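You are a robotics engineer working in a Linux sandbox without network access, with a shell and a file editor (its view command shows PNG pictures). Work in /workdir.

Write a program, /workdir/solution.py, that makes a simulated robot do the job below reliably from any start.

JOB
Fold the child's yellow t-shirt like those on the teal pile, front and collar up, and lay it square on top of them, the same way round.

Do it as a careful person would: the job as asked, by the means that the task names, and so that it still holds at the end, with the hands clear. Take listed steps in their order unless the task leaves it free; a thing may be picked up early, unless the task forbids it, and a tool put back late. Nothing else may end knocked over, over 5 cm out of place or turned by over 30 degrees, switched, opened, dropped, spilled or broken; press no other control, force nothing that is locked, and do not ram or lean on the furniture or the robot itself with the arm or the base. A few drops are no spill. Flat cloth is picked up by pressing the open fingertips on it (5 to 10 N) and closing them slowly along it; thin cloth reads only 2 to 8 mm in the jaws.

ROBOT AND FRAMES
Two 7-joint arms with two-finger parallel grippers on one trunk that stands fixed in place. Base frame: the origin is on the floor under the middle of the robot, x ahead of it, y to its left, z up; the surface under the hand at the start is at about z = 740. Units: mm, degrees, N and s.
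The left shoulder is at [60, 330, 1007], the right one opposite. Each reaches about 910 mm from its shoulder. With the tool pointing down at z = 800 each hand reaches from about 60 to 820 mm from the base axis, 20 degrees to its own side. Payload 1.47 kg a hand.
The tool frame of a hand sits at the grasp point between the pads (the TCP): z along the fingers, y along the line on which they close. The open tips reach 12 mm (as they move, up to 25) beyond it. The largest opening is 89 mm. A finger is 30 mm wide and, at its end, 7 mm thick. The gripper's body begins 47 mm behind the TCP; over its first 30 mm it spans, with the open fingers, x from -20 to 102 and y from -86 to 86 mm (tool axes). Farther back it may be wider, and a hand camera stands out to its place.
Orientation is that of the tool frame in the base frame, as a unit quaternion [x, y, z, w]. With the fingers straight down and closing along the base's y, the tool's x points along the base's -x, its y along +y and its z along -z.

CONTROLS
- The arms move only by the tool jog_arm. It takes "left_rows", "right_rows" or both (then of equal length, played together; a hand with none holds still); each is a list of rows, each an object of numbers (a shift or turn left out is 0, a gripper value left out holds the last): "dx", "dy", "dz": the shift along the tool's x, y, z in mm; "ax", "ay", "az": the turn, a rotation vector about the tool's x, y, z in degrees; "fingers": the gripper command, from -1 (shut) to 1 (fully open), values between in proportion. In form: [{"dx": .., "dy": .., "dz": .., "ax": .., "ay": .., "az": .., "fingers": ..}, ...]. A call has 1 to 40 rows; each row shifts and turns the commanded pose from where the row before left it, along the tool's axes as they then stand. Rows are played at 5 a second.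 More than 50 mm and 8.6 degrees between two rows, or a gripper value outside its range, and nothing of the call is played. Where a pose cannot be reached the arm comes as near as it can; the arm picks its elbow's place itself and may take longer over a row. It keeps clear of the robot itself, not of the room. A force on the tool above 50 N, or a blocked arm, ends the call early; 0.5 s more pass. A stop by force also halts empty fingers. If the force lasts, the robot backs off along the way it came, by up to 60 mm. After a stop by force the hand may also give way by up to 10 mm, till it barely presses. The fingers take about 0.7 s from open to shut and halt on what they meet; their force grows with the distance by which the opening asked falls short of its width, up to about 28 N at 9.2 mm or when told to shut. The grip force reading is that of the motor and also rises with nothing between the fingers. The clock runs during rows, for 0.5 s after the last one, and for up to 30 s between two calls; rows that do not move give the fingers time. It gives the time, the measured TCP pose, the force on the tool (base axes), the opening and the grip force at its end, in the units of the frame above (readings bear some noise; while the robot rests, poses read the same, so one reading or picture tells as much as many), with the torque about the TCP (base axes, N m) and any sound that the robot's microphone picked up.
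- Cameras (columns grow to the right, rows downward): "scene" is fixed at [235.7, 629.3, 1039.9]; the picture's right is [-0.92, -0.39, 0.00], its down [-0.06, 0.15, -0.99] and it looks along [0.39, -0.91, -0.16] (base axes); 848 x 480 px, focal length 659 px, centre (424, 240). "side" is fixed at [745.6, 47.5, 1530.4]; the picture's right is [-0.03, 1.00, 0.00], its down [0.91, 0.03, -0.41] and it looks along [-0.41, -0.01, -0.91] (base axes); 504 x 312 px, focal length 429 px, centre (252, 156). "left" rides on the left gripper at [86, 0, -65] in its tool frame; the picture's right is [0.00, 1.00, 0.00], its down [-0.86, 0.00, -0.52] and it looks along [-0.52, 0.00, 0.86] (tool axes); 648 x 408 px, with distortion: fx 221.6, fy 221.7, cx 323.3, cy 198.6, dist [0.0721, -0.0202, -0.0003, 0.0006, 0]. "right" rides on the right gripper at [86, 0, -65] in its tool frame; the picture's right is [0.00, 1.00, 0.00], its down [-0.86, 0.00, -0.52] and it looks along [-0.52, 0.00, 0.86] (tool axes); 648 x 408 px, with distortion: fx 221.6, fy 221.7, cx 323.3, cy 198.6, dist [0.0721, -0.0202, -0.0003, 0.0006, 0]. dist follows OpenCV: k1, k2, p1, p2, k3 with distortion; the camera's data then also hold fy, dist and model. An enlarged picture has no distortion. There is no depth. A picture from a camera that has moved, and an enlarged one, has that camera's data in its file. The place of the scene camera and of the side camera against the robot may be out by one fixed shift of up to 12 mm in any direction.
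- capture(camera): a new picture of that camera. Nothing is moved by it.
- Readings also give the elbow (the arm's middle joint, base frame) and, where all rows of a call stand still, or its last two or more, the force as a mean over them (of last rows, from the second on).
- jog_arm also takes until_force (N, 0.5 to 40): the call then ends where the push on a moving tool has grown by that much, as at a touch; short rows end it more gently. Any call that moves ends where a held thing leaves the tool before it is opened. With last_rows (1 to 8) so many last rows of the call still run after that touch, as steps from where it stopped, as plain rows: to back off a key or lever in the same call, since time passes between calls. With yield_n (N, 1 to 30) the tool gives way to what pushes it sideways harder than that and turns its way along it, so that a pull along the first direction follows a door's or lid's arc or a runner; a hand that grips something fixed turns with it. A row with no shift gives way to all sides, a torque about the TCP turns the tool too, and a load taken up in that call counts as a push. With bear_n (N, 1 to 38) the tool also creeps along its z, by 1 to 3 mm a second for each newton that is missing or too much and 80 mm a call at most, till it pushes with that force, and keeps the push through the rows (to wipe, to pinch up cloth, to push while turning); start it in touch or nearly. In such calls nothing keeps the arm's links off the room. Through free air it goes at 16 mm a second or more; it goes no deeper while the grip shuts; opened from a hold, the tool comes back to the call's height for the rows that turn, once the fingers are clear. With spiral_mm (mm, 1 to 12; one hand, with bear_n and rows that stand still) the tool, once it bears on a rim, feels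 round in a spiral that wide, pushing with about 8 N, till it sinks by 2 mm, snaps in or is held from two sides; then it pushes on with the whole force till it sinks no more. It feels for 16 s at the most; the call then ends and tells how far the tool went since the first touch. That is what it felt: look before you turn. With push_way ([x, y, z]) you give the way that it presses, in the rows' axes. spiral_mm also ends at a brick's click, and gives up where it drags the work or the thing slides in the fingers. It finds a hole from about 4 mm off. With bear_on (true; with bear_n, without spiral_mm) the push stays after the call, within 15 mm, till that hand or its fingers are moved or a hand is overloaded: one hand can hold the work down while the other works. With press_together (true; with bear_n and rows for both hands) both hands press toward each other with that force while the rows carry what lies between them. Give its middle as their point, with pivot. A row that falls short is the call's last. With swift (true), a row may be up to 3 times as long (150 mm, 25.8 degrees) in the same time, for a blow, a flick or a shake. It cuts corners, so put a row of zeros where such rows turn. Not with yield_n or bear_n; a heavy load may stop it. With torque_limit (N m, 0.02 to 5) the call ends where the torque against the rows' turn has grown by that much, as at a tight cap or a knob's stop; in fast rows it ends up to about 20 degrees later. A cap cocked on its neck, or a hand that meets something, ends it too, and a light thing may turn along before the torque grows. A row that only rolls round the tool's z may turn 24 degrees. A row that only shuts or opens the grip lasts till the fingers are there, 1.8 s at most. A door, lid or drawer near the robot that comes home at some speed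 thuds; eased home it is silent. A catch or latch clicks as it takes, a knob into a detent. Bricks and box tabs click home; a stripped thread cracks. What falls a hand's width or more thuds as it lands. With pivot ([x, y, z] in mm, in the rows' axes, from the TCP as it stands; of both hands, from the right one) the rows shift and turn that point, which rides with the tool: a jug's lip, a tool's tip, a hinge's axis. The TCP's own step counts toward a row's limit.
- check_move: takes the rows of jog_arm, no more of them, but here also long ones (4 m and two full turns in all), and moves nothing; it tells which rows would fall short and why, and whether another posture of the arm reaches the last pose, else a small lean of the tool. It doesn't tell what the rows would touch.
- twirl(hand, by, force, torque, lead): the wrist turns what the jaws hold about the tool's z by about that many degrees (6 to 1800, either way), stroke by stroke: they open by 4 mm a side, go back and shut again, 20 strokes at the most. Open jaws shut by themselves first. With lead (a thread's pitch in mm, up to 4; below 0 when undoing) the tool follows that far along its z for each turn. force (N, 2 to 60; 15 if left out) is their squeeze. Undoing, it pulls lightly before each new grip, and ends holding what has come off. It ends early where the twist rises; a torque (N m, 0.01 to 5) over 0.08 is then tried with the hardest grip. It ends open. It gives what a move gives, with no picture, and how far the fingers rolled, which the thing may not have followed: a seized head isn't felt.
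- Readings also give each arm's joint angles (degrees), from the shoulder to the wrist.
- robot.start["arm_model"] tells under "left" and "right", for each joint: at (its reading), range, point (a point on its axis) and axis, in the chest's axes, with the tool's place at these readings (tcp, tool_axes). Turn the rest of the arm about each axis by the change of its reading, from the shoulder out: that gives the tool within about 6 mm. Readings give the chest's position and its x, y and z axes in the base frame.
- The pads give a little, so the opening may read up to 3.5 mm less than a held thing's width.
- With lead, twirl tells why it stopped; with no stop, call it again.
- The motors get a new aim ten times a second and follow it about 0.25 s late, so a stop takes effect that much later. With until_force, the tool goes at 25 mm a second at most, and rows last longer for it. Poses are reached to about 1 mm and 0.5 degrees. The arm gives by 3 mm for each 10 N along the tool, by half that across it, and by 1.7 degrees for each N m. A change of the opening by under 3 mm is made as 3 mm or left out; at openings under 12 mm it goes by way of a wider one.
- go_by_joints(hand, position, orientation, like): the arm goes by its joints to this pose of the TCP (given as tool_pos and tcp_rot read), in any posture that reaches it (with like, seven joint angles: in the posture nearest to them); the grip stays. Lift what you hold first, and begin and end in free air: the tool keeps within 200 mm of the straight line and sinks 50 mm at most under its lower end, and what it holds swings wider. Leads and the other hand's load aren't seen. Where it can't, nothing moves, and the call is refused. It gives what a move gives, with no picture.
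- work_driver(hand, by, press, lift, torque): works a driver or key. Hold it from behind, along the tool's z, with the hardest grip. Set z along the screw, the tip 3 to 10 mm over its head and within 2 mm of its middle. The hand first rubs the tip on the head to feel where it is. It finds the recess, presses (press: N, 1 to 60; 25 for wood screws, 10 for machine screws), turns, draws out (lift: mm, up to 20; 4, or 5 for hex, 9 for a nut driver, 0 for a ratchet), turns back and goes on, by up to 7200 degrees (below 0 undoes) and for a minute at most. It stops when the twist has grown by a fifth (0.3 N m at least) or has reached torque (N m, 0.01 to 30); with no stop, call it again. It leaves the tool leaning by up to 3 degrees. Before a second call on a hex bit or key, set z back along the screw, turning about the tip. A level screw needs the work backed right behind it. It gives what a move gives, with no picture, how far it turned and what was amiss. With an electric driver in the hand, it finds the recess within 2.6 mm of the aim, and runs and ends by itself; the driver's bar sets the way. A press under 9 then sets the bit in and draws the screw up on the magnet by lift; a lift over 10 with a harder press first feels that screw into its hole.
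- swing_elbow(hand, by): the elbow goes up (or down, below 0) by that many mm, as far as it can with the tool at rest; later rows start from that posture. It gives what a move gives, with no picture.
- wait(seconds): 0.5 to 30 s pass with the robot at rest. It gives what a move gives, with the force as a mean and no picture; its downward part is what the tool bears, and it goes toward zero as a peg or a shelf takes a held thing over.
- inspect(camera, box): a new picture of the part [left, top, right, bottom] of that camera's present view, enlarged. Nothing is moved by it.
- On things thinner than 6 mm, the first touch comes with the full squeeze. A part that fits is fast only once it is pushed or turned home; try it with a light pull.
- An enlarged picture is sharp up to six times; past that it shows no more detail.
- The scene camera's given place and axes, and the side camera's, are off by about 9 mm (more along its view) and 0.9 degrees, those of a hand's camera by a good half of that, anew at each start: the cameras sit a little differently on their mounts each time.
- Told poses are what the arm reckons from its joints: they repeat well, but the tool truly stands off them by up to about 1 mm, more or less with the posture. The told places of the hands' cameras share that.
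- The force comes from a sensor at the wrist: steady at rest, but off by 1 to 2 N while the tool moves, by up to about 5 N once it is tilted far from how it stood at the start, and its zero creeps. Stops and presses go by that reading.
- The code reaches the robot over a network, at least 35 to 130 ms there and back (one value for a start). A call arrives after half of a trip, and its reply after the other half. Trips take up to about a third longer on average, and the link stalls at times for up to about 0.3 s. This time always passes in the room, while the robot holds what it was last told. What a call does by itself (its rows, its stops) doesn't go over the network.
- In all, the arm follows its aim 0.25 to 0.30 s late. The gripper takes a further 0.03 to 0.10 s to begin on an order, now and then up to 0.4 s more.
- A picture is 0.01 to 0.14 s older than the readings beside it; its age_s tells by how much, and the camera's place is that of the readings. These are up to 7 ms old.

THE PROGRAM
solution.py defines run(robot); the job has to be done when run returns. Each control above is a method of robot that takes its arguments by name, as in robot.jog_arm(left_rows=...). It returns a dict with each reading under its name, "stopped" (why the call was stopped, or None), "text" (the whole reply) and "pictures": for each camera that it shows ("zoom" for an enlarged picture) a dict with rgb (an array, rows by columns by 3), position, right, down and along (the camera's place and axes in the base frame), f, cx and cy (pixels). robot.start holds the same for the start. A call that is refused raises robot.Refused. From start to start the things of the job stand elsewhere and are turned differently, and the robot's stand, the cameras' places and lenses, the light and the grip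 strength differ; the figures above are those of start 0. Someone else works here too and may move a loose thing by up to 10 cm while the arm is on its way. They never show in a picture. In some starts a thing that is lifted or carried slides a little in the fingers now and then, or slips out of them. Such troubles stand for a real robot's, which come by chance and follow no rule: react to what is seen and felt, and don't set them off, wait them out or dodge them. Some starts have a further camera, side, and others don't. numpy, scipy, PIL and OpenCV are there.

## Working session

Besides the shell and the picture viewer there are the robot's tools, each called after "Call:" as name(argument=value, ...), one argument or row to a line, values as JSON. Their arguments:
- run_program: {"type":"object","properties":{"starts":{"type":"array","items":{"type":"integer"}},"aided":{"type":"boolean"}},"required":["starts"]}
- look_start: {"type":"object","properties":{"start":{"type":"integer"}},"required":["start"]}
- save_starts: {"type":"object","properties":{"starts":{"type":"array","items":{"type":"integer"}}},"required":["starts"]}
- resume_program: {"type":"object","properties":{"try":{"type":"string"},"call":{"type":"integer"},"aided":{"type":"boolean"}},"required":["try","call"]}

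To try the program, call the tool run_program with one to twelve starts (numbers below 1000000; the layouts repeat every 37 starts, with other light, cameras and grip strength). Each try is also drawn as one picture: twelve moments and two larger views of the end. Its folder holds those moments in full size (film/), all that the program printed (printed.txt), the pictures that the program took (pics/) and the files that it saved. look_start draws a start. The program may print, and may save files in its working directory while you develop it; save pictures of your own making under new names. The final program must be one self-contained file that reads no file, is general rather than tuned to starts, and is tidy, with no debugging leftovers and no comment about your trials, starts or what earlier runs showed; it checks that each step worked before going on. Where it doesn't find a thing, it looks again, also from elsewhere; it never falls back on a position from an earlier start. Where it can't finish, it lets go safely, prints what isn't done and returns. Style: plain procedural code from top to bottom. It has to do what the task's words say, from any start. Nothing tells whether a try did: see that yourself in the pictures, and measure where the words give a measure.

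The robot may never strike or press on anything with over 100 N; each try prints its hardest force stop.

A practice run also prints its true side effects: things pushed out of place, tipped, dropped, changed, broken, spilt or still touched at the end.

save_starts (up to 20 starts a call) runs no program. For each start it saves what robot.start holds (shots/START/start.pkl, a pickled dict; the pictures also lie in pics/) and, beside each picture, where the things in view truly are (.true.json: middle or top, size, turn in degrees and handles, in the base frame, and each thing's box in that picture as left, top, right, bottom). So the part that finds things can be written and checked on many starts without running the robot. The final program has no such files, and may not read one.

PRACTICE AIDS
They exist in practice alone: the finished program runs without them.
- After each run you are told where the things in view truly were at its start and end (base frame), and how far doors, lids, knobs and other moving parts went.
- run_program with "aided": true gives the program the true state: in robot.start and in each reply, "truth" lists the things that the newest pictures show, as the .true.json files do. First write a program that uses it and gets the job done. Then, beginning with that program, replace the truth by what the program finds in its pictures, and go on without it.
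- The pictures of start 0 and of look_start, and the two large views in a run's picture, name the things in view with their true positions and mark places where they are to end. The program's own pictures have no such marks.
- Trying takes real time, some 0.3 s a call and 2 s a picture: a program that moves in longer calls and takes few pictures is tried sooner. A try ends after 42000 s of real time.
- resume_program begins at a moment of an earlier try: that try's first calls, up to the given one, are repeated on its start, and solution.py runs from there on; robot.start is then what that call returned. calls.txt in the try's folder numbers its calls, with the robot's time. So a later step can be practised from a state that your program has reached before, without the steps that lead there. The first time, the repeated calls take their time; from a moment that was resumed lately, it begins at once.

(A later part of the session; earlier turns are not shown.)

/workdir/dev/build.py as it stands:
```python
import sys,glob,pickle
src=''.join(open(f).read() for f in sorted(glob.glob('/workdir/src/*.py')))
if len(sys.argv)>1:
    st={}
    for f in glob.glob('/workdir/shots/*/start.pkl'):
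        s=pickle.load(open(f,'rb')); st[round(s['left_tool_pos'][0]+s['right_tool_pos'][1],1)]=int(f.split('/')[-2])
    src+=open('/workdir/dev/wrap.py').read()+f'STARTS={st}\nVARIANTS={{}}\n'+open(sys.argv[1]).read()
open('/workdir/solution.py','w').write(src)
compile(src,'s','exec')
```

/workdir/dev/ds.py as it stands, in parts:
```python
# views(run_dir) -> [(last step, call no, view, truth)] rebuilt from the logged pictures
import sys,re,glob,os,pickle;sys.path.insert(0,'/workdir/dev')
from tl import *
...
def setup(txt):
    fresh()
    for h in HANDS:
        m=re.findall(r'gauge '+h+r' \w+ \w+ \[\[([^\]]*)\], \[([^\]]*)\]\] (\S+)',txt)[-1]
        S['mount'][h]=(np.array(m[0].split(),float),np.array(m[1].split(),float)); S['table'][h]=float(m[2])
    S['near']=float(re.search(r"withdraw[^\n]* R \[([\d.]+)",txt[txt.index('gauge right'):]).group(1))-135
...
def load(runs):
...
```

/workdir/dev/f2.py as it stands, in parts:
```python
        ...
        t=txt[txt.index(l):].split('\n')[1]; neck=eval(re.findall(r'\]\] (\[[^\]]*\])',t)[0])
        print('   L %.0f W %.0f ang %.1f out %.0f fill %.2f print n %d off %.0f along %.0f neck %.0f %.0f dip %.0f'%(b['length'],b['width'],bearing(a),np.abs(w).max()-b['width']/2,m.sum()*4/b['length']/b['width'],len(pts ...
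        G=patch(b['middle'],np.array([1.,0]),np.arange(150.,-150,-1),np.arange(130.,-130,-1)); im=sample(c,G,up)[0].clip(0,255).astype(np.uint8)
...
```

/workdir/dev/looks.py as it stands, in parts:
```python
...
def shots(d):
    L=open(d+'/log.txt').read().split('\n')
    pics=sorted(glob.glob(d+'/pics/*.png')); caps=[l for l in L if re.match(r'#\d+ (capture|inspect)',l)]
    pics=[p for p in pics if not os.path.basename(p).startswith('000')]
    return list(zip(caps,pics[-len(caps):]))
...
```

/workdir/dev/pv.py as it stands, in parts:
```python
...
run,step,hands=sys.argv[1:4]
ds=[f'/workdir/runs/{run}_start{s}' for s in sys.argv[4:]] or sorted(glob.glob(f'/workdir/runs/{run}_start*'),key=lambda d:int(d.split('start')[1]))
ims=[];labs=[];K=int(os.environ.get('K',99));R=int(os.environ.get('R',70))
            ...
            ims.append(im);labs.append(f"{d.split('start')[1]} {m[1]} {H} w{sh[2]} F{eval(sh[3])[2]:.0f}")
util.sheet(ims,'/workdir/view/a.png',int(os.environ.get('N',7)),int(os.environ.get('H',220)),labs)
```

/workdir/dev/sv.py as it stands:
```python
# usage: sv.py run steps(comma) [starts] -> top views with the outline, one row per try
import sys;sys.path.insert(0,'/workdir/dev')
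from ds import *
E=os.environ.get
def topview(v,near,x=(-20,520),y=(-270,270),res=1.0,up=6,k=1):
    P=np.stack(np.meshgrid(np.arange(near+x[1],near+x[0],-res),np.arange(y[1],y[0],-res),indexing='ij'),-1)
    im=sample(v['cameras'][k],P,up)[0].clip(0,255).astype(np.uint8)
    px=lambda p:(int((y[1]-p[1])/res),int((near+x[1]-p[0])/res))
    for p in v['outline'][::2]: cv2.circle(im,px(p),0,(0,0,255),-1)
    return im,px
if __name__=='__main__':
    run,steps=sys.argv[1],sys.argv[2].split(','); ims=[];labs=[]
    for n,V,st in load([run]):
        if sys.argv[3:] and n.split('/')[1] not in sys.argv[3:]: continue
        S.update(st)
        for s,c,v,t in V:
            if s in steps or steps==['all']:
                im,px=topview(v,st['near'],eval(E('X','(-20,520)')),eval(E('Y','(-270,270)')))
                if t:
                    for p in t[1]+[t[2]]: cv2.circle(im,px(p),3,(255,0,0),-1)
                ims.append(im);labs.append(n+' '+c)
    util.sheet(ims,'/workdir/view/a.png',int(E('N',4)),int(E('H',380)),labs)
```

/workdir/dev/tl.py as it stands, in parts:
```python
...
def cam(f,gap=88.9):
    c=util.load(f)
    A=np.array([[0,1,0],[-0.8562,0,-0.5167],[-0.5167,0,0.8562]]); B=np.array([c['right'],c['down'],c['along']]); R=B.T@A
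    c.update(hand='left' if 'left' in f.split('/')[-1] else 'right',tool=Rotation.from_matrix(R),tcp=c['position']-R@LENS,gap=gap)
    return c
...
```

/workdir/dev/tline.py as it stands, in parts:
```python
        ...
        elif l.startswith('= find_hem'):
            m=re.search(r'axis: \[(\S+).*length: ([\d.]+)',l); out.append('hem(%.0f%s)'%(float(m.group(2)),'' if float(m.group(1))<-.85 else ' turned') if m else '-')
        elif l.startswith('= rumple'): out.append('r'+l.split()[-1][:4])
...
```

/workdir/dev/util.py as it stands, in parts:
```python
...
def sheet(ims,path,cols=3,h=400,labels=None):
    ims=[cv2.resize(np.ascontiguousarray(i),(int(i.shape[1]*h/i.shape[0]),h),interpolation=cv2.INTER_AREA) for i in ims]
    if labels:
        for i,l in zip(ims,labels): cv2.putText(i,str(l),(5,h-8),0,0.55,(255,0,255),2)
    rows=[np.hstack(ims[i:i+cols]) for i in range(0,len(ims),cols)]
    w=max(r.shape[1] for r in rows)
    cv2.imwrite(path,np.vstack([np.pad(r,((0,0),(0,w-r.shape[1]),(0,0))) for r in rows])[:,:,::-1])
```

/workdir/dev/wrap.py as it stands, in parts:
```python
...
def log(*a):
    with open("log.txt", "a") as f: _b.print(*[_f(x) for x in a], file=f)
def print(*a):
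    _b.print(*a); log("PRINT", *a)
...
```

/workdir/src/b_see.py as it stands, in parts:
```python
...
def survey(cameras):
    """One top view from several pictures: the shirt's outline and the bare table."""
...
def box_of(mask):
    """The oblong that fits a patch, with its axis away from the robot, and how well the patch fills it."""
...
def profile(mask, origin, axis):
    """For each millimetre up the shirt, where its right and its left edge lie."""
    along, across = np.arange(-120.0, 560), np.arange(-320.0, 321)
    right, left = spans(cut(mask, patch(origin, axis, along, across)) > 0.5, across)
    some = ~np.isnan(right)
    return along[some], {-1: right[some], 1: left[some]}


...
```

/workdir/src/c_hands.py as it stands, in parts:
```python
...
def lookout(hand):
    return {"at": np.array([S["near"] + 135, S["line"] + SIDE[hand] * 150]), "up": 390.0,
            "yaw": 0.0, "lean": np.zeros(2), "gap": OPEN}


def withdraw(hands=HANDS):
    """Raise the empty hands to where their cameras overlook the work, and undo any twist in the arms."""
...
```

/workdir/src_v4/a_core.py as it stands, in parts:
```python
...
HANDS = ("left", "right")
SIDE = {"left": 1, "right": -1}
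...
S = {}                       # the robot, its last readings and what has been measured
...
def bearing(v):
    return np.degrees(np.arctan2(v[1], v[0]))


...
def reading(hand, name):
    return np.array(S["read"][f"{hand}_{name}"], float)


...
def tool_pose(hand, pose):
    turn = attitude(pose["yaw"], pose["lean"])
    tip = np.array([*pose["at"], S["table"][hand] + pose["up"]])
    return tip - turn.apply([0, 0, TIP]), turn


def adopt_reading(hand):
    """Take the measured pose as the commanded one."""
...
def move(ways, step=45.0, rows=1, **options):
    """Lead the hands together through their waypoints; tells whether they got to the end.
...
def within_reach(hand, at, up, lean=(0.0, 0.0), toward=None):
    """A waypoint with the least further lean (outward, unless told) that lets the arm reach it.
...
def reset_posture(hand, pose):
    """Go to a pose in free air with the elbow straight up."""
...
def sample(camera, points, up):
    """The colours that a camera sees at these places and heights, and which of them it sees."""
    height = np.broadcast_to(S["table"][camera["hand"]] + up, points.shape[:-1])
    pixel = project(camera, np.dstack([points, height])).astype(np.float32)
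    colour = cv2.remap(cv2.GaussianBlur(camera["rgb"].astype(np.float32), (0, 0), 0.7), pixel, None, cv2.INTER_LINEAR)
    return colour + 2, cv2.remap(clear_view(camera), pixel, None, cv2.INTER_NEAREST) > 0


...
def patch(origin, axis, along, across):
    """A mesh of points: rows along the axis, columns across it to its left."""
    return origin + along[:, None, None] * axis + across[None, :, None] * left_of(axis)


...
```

View /workdir/runs/016_start1/film.png

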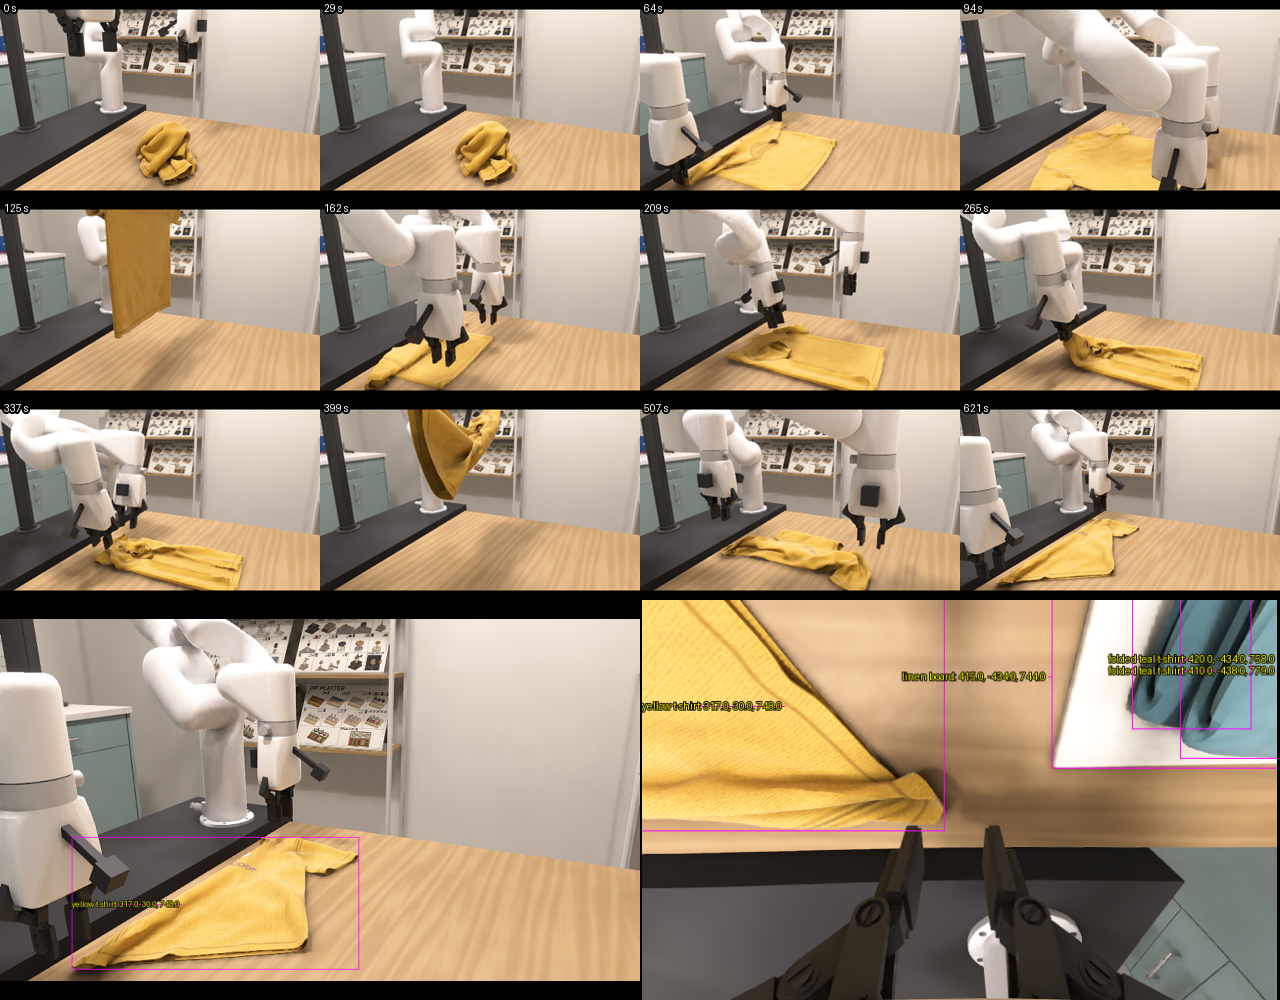

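```bash
cd /workdir && cat > dev/x1.py <<'EOF'
def show(tag):
    _b.print(tag, *[f"{h[0]} q{np.round(reading(h,'joint angles')).astype(int).tolist()} e{np.round(reading(h,'elbow')).astype(int).tolist()}" for h in HANDS], S["read"]["clock"], S["read"].get("stopped"))
def run(robot):
    S.update(robot=robot, read=dict(robot.start), table={}, mount={}, pose={}, colours={}, refuges={}, near=210.0, line=0.0)
    for hand in HANDS:
        S["table"][hand], S["mount"][hand], S["pose"][hand] = 740.0, (np.zeros(3), np.zeros(3)), lookout(hand)
        adopt_reading(hand)
    for h in HANDS: reset_posture(h, lookout(h))
    show("start")
    for mode in ("jog", "joints", "swing"):
        if mode == "joints":
            for h in HANDS: reset_posture(h, dict(lookout(h), yaw=SIDE[h]*270.0))
        else:
            move({h: [{"yaw": SIDE[h]*230}] for h in HANDS})
        show(mode+" turned")
        if mode == "swing":
            move({h: [{"yaw": SIDE[h]*270}] for h in HANDS})
            for h in HANDS: reset_posture(h, S["pose"][h])
            show(mode+" reset")
        lean = {h: np.array([0, -SIDE[h]*12.]) for h in HANDS}
        move({h: [dict(within_reach(h, np.array([290., SIDE[h]*70]), 150, lean[h]), yaw=SIDE[h]*270, gap=36), within_reach(h, np.array([290., SIDE[h]*70]), 73, lean[h])] for h in HANDS})
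        show(mode+" hover")
        move({h: [within_reach(h, np.array([290., SIDE[h]*70]), 20, lean[h]), {"rows": 15}] for h in HANDS})
        show(mode+" low")
        for x, up in ((330, 100), (400, 130), (550, 130), (700, 60)):
            move({h: [within_reach(h, np.array([x, SIDE[h]*70.]), up, lean[h], np.array([1., 0]))] for h in HANDS}, step=25)
            show(mode+f" {x}")
        withdraw()
        show(mode+" back")
        for h in HANDS: reset_posture(h, lookout(h))
EOF
python dev/build.py dev/x1.py; python -c "
import pickle;m=pickle.load(open('/workdir/shots/0/start.pkl','rb'))['arm_model'];print(m['left']['range'],m['right']['range'])"
```

```text
[[-175.0, 175.0], [-116.0, 118.0], [-175.0, 175.0], [-3.0, 181.0], [-175.0, 175.0], [-95.0, 178.0], [-175.0, 175.0]] [[-175.0, 175.0], [-116.0, 118.0], [-175.0, 175.0], [-3.0, 181.0], [-175.0, 175.0], [-95.0, 178.0], [-175.0, 175.0]]
```

Call:
run_program(
  starts=[0],
  aided=true,
)

```text
start 0: the program ran to its end; ended at 99 s after 40 calls; force stops 0; side effects: none; picture: runs/017_start0/film.png
truly, at the start (base frame, mm): yellow t-shirt middle [474.0, 54.0, 772.0], its own corners (two of the hem, then the upper outer ends) [[395.0, 50.0, 741.0], [467.0, 59.0, 741.0], [523.0, -44.0, 741.0], [419.0, 131.0, 741.0]], the middle of its top edge [558.0, 32.0, 745.0], 20% lying open; folded teal t-shirt middle [416.0, -385.0, 779.0], turned -89.0 degrees; folded teal t-shirt middle [426.0, -380.0, 758.0], turned -91.0 degrees; linen board middle [421.0, -380.0, 744.0], turned -90.0 degrees
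truly, at the end (base frame, mm): yellow t-shirt middle [474.0, 54.0, 772.0], its own corners (two of the hem, then the upper outer ends) [[395.0, 50.0, 741.0], [467.0, 59.0, 741.0], [523.0, -44.0, 741.0], [419.0, 131.0, 741.0]], the middle of its top edge [558.0, 32.0, 745.0], 20% lying open; folded teal t-shirt middle [416.0, -385.0, 779.0], turned -89.0 degrees
4, 1301] 18.1 None
jog 550 l q[-18, 22, 46, 110, -7, 49, 119] e[210, 338, 1264] r q[-18, 22, 46, 110, -6, 49, 119] e[210, -338, 1264] 20.1 None
jog 700 l q[-2, 55, 34, 68, -18, 60, 117] e[325, 311, 1141] r q[-2, 54, 34, 68, -18, 60, 117] e[325, -310, 1142] 22.0 None
jog back l q[31, -24, 1, 109, 0, 95, -148] e[-3, 366, 1296] r q[32, -25, 0, 110, 0, 94, -148] e[-4, -371, 1295] 27.7 None
joints turned l q[30, -24, 2, 110, 1, 95, 122] e[-5, 365, 1295] r q[29, -25, 2, 110, 1, 95, 122] e[-6, -364, 1295] 41.6 None
joints hover l q[38, -17, 8, 160, 22, 30, 118] e[29, 345, 1303] r q[38, -17, 8, 160, 22, 30, 117] e[28, -345, 1303] 44.0 None
joints low l q[41, -5, 8, 161, 30, 17, 110] e[76, 307, 1303] r q[40, -5, 8, 160, 29, 18, 111] e[76, -307, 1303] 47.9 None
joints 330 l q[34, -14, 6, 152, 19, 36, 115] e[39, 338, 1304] r q[37, -15, 3, 153, 18, 35, 116] e[39, -342, 1304] 49.3 None
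joints 400 l q[30, -7, 3, 139, 16, 42, 112] e[73, 320, 1304] r q[33, -7, 0, 139, 15, 42, 112] e[73, -321, 1304] 50.7 None
joints 550 l q[28, 17, -5, 110, 16, 50, 104] e[180, 270, 1273] r q[28, 16, -4, 110, 16, 50, 104] e[179, -272, 1273] 52.5 None
joints 700 l q[21, 50, -5, 68, 18, 59, 100] e[301, 240, 1158] r q[21, 50, -4, 69, 17, 59, 100] e[301, -241, 1158] 54.6 None
joints back l q[42, -25, -7, 110, -3, 95, -144] e[8, 386, 1295] r q[42, -25, -7, 110, -3, 95, -145] e[9, -385, 1295] 63.4 None
swing turned l q[-4, -28, 25, 109, 11, 96, 70] e[-34, 302, 1288] r q[-4, -28, 25, 109, 11, 96, 70] e[-33, -302, 1288] 71.3 None
swing reset l q[30, -24, 2, 110, 1, 95, 122] e[-5, 365, 1295] r q[30, -24, 2, 110, 0, 95, 122] e[-4, -365, 1295] 76.2 None
swing hover l q[38, -16, 8, 160, 22, 30, 118] e[30, 345, 1303] r q[38, -16, 8, 160, 21, 30, 118] e[29, -345, 1303] 78.3 None
swing low l q[41, -5, 7, 161, 30, 17, 110] e[75, 308, 1303] r q[42, -5, 7, 161, 31, 17, 109] e[76, -307, 1303] 82.3 None
swing 330 l q[34, -15, 6, 152, 19, 36, 115] e[38, 339, 1304] r q[34, -15, 6, 152, 18, 36, 116] e[38, -339, 1304] 83.7 None
swing 400 l q[30, -7, 2, 139, 16, 43, 112] e[73, 320, 1304] r q[31, -7, 2, 139, 15, 42, 112] e[73, -320, 1304] 85.1 None
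swing 550 l q[29, 16, -6, 110, 16, 50, 104] e[179, 270, 1273] r q[28, 16, -5, 109, 16, 51, 104] e[180, -270, 1273] 87.1 None
swing 700 l q[22, 50, -5, 68, 18, 60, 100] e[301, 240, 1157] r q[21, 50, -5, 68, 18, 59, 100] e[301, -240, 1157] 89.2 None
swing back l q[43, -25, -7, 110, -3, 95, -144] e[8, 387, 1295] r q[42, -25, -7, 110, -3, 95, -145] e[8, -385, 1295] 97.9 None
```

```bash
cd /workdir && head -8 runs/017_start0/printed.txt; grep -n "go_by_joints" runs/016_start1/log.txt | cut -c1-120; grep -c "go_by_joints" runs/016_start*/log.txt
```

```text
start l q[41, -25, -6, 110, -3, 95, -145] e[7, 384, 1295] r q[42, -25, -7, 110, -3, 95, -144] e[8, -386, 1295] 2.8 None
jog turned l q[-4, -28, 25, 109, 12, 96, 70] e[-34, 300, 1288] r q[-4, -28, 25, 109, 11, 96, 70] e[-33, -302, 1288] 9.1 None
jog hover l q[-4, -25, 52, 157, 47, 39, 99] e[-30, 283, 1287] r q[-4, -24, 52, 157, 46, 39, 100] e[-27, -282, 1288] 11.3 None
jog low l q[-9, -8, 60, 159, 44, 21, 100] e[53, 283, 1301] r q[-8, -8, 59, 159, 45, 21, 99] e[52, -283, 1301] 15.3 None
jog 330 l q[-10, -22, 50, 151, 40, 43, 99] e[-9, 278, 1292] r q[-10, -22, 50, 151, 40, 43, 100] e[-11, -277, 1291] 16.7 None
jog 400 l q[-19, -11, 51, 138, 26, 45, 104] e[52, 284, 1301] r q[-19, -11, 51, 138, 26, 46, 104] e[53, -284, 1301] 18.1 None
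jog 550 l q[-18, 22, 46, 110, -7, 49, 119] e[210, 338, 1264] r q[-18, 22, 46, 110, -6, 49, 119] e[210, -338, 1264] 20.1 None
jog 700 l q[-2, 55, 34, 68, -18, 60, 117] e[325, 311, 1141] r q[-2, 54, 34, 68, -18, 60, 117] e[325, -310, 1142] 22.0 None
2:#1 t=1.7 go_by_joints ['reset_posture', 'prepare'] L [375.6, 150.1, 1154.3] w88.9 F[0.1, -0.1, 0.1] 
3:#2 t=3.4 go_by_joints ['reset_posture', 'prepare'] R [375.0, -149.7, 1154.4] w88.9 F[-0.3, 0.1, 0.0] 
103:#68 t=149.0 go_by_joints ['reset_posture', 'withdraw'] L [345.0, 149.9, 1155.3] w88.9 F[0.0, 0.1, 0.0] 
104:#69 t=152.1 go_by_joints ['reset_posture', 'withdraw'] R [345.2, -150.5, 1154.5] w88.9 F[0.1, -0.1, -0.2] 
338:#230 t=542.5 go_by_joints ['reset_posture', 'withdraw'] R [345.5, -149.4, 1155.0] w88.9 F[-0.3, -0.9, 0.6] 
runs/016_start0/log.txt:4
runs/016_start1/log.txt:5
runs/016_start10/log.txt:6
runs/016_start11/log.txt:5
runs/016_start12/log.txt:7
runs/016_start2/log.txt:5
runs/016_start3/log.txt:6
runs/016_start4/log.txt:6
runs/016_start5/log.txt:6
runs/016_start7/log.txt:4
runs/016_start8/log.txt:6
runs/016_start9/log.txt:5
```

```bash
cd /workdir && cat > dev/x2.py <<'EOF'
def run(robot):
    S.update(robot=robot, read=dict(robot.start), table={}, mount={}, pose={}, colours={}, refuges={}, near=210.0, line=0.0)
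    for hand in HANDS:
        S["table"][hand], S["mount"][hand], S["pose"][hand] = 740.0, (np.zeros(3), np.zeros(3)), lookout(hand)
        adopt_reading(hand)
    for h in HANDS: reset_posture(h, dict(lookout(h), yaw=SIDE[h]*270.0))
    import re
    for L in (12., 6., 0.):
        lean = {h: np.array([0, -SIDE[h]*L]) for h in HANDS}
        for x, up in ((250, 20), (310, 20), (380, 110), (700, 60)):
            move({h: [{"up": 150}, dict(within_reach(h, np.array([x, SIDE[h]*100.]), 150, lean[h], np.array([1., 0])), gap=36), within_reach(h, np.array([x, SIDE[h]*100.]), up, lean[h], np.array([1., 0]))] for h in HANDS})
            rows = {}
            for h in HANDS:
                d = tool_pose(h, S["pose"][h])[1].inv().apply([0, -SIDE[h]*4., 0])
                rows[h+"_rows"] = [dict(dx=float(d[0]), dy=float(d[1]), dz=float(d[2]))]*22
            t = robot.check_move(**rows)["text"]
            m = re.search(r"row (\d+)", t)
            _b.print(L, x, up, "half", m and 100-4*int(m[1]), t[:130].replace("\n", " "))
EOF
python dev/build.py dev/x2.py
```

```text
(no output)
```

Call:
run_program(
  starts=[0],
  aided=true,
)

```text
start 0: the program ran to its end; ended at 49 s after 26 calls; force stops 0; side effects: none; picture: runs/018_start0/film.png
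truly, at the start (base frame, mm): yellow t-shirt middle [474.0, 54.0, 772.0], its own corners (two of the hem, then the upper outer ends) [[395.0, 50.0, 741.0], [467.0, 59.0, 741.0], [523.0, -44.0, 741.0], [419.0, 131.0, 741.0]], the middle of its top edge [558.0, 32.0, 745.0], 20% lying open; folded teal t-shirt middle [416.0, -385.0, 779.0], turned -89.0 degrees; folded teal t-shirt middle [426.0, -380.0, 758.0], turned -91.0 degrees; linen board middle [421.0, -380.0, 744.0], turned -90.0 degrees
truly, at the end (base frame, mm): yellow t-shirt middle [474.0, 54.0, 772.0], its own corners (two of the hem, then the upper outer ends) [[395.0, 50.0, 741.0], [467.0, 59.0, 741.0], [523.0, -44.0, 741.0], [419.0, 131.0, 741.0]], the middle of its top edge [558.0, 32.0, 745.0], 20% lying open; folded teal t-shirt middle [426.0, -380.0, 758.0], turned -91.0 degrees; linen board middle [421.0, -380.0, 744.0], turned -90.0 degrees; folded teal t-shirt middle [416.0, -385.0, 779.0], turned -89.0 degrees
12.0 250 20 half None every row is in reach
12.0 310 20 half None every row is in reach
12.0 380 110 half None every row is in reach
12.0 700 60 half None every row is in reach
6.0 250 20 half None every row is in reach
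6.0 310 20 half 16 left hand would fall short: row 21 (row 21: the arm would meet the other arm; short by 4.0 mm and 0.0 degrees; another posture of 
6.0 380 110 half None every row is in reach
6.0 700 60 half 16 left hand would fall short: row 21 (row 21: the arm would meet the other arm; short by 3.0 mm and 0.0 degrees; another posture of 
0.0 250 20 half None every row is in reach
0.0 310 20 half None every row is in reach
0.0 380 110 half None every row is in reach
0.0 700 60 half None every row is in reach
```

```bash
cd /workdir && cat runs/018_start0/printed.txt | cut -c1-170
```

```text
12.0 250 20 half None every row is in reach
12.0 310 20 half None every row is in reach
12.0 380 110 half None every row is in reach
12.0 700 60 half None every row is in reach
6.0 250 20 half None every row is in reach
6.0 310 20 half 16 left hand would fall short: row 21 (row 21: the arm would meet the other arm; short by 4.0 mm and 0.0 degrees; another posture of 
6.0 380 110 half None every row is in reach
6.0 700 60 half 16 left hand would fall short: row 21 (row 21: the arm would meet the other arm; short by 3.0 mm and 0.0 degrees; another posture of 
0.0 250 20 half None every row is in reach
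0.0 310 20 half None every row is in reach
0.0 380 110 half None every row is in reach
0.0 700 60 half None every row is in reach
```

```bash
cd /workdir && cat > dev/f6.py <<'EOF'
# strips (last look before fold_in_half) with the planned grips
import sys;sys.path.insert(0,'/workdir/dev')
from ds import *
run=sys.argv[1]; ims=[];labs=[]
ds=[f'/workdir/runs/{run}_start{s}' for s in sys.argv[2:]] or sorted(glob.glob(f'/workdir/runs/{run}_start*'),key=lambda d:int(d.split('start')[1]))
for d in ds:
    txt=open(d+'/log.txt').read(); setup(txt); L=txt.split('\n'); F={l.split()[0]:f for l,f in looks.shots(d)}
    ii=[i for i,l in enumerate(L) if l.startswith('= strip') and float(re.search(r'length: ([\d.]+)',l)[1])>360]
    if not ii: continue
    i=ii[0]; caps=[l.split()[0] for l in L[:i] if ' capture ' in l][-2:]
    v=survey([cam(F[c]) for c in caps]); b=box_of(v['cloth'])
    al,e=profile(v['cloth'],b['middle']-b['axis']*b['length']/2,b['axis'])
    w=lambda a,c:(np.median(e[1][(al>a)&(al<c)]),np.median(e[-1][(al>a)&(al<c)]))
    n=b['length']
    print(d.split('start')[1],'W %.0f ang %.1f'%(b['width'],bearing(b['axis'])),'shoulder %.0f %.0f'%w(35,70),'chest %.0f %.0f'%w(90,170),'mid %.0f %.0f'%w(200,280),'hem %.0f %.0f'%w(n-45,n-10))
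    G=patch(b['middle'],np.array([1.,0]),np.arange(240.,-240,-1),np.arange(125.,-125,-1)); im=sample(v['cameras'][1],G,8)[0].clip(0,255).astype(np.uint8)
    px=lambda p:(int(125-(p[1]-b['middle'][1])),int(240-(p[0]-b['middle'][0])))
    for p in v['outline'][::2]: cv2.circle(im,px(p),0,(0,0,255),-1)
    ims.append(im);labs.append(d.split('start')[1])
util.sheet(ims,'/workdir/view/a.png',6,480,labs)
EOF
rm -f view/*.png; python dev/f6.py 016
```

```text
0 W 179 ang -0.3 shoulder 84 -87 chest 89 -88 mid 91 -92 hem 88 -83
1 W 173 ang -0.5 shoulder 84 -83 chest 87 -86 mid 86 -86 hem 96 -81
2 W 176 ang 0.3 shoulder 86 -85 chest 88 -87 mid 89 -90 hem 89 -88
3 W 173 ang 1.9 shoulder 91 -76 chest 86 -83 mid 85 -90 hem 89 -80
4 W 175 ang 0.6 shoulder 88 -87 chest 85 -86 mid 90 -89 hem 84 -87
5 W 175 ang -0.7 shoulder 86 -83 chest 85 -86 mid 88 -90 hem 84 -87
7 W 182 ang 2.5 shoulder 90 -87 chest 88 -87 mid 91 -93 hem 101 -94
8 W 177 ang -0.4 shoulder 88 -85 chest 87 -86 mid 88 -89 hem 87 -86
9 W 174 ang 0.1 shoulder 86 -81 chest 86 -85 mid 88 -87 hem 95 -76
10 W 175 ang 0.4 shoulder 88 -83 chest 87 -84 mid 88 -89 hem 91 -92
11 W 175 ang 0.3 shoulder 87 -88 chest 88 -87 mid 88 -87 hem 83 -86
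12 W 174 ang 5.6 shoulder 80 -68 chest 83 -81 mid 87 -89 hem 94 -78
```

View /workdir/view/a.png

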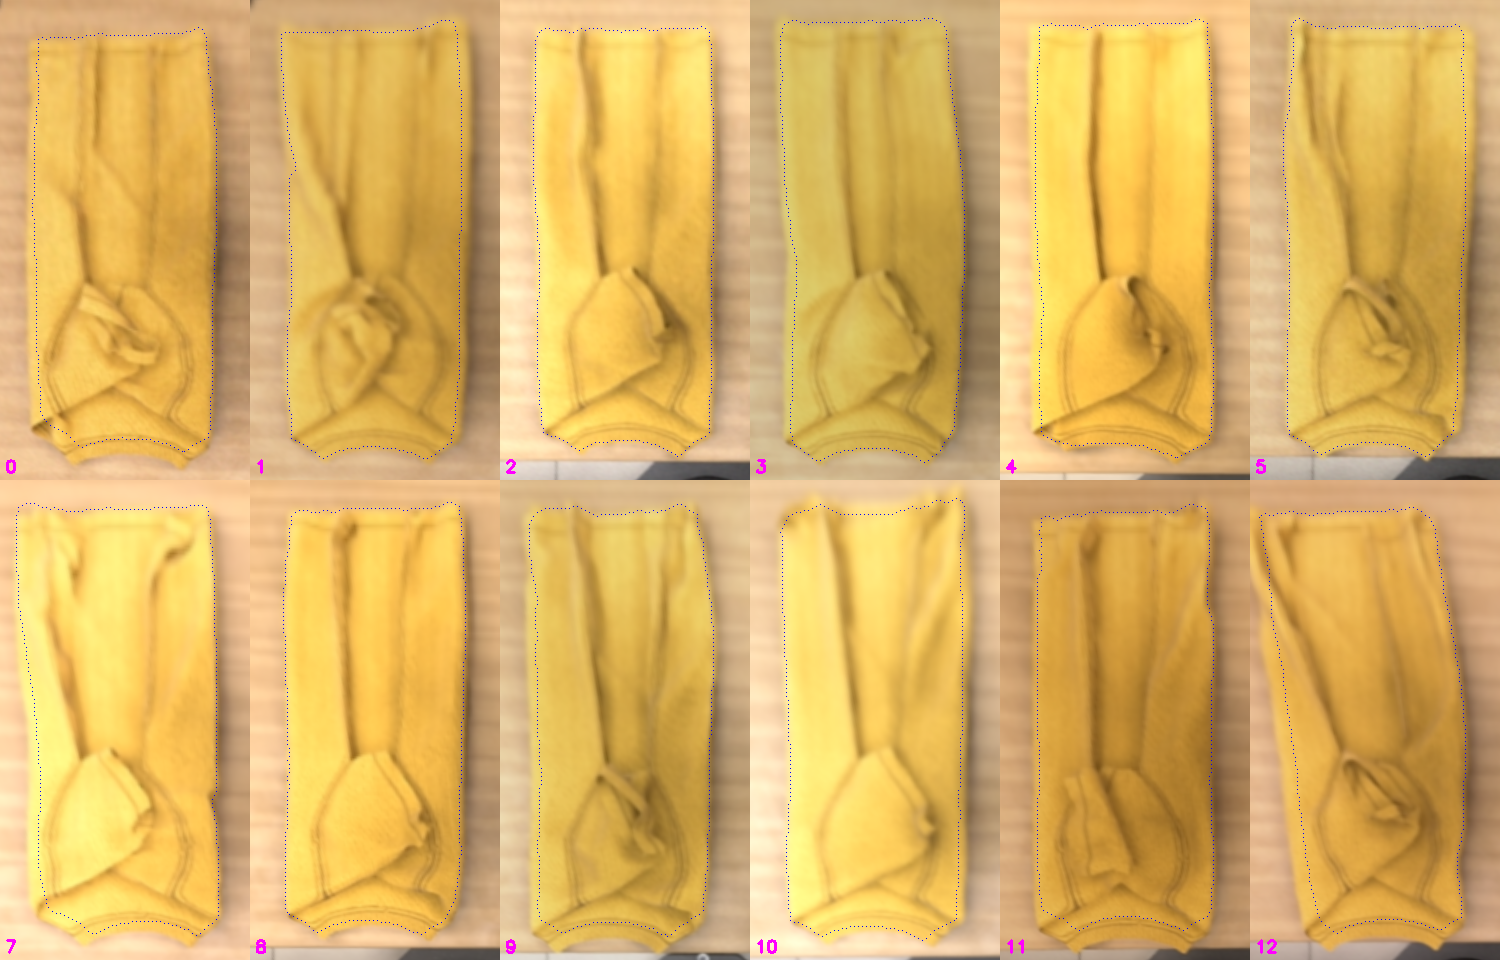

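```bash
cd /workdir && cat > dev/rv.py <<'EOF'
# every look of flatten with the points then taken: rv.py RUN starts
import sys;sys.path.insert(0,'/workdir/dev')
from sv import *
run=sys.argv[1]; ims=[];labs=[]
for s in sys.argv[2:]:
    d=f'/workdir/runs/{run}_start{s}'
    txt=open(d+'/log.txt').read(); setup(txt); L=txt.split('\n'); F={l.split()[0]:f for l,f in looks.shots(d)}
    near=float(re.search(r'= near (\S+)',txt)[1]); k=0
    for i,l in enumerate(L):
        if l.startswith('= find_hem'):
            k+=1
            if k<=int(E('SKIP',0)): continue
            caps=[x.split()[0] for x in L[:i] if ' capture ' in x][-2:]
            v=survey([cam(F[c]) for c in caps])
            im,px=topview(v,near,(-50,520),(-320,320),1.5)
            nx=[]
            for x in L[i+1:]:
                if x.startswith('= find_hem'): break
                nx.append(x)
            pts=[x for x in nx if x.startswith(('= far_ends','= sleeve_tips ['))]
            if pts:
                for p in np.array(re.findall(r'-?\d+\.\d+',pts[-1]),float).reshape(2,2): cv2.circle(im,px(p),5,(255,0,0),2)
            st=' '.join({'spread':'SPR','unfold_collar':'LIFT','change_hands':'CH','spread_rock':'ROCK','set_down':'X'}.get(x[5:],x[5:]) for x in nx if x.startswith('STEP') and 'pinch' not in x)
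            ims.append(im);labs.append(f"{s} {caps[1]} {'hem ' if '{' in l else ''}{st}"[:26])
util.sheet(ims,'/workdir/view/a.png',int(E('N',6)),int(E('H',232)),labs)
EOF
rm -f view/*.png; SKIP=3 python dev/rv.py 016 5 1; cp view/a.png view/b.png; SKIP=3 python dev/rv.py 015 43; python - <<'EOF'
import cv2,numpy as np
a,b=cv2.imread('/workdir/view/a.png'),cv2.imread('/workdir/view/b.png')
cv2.imwrite('/workdir/view/a.png',np.vstack([b,a[:232,:b.shape[1]]]))
EOF
```

```text
(no output)
```

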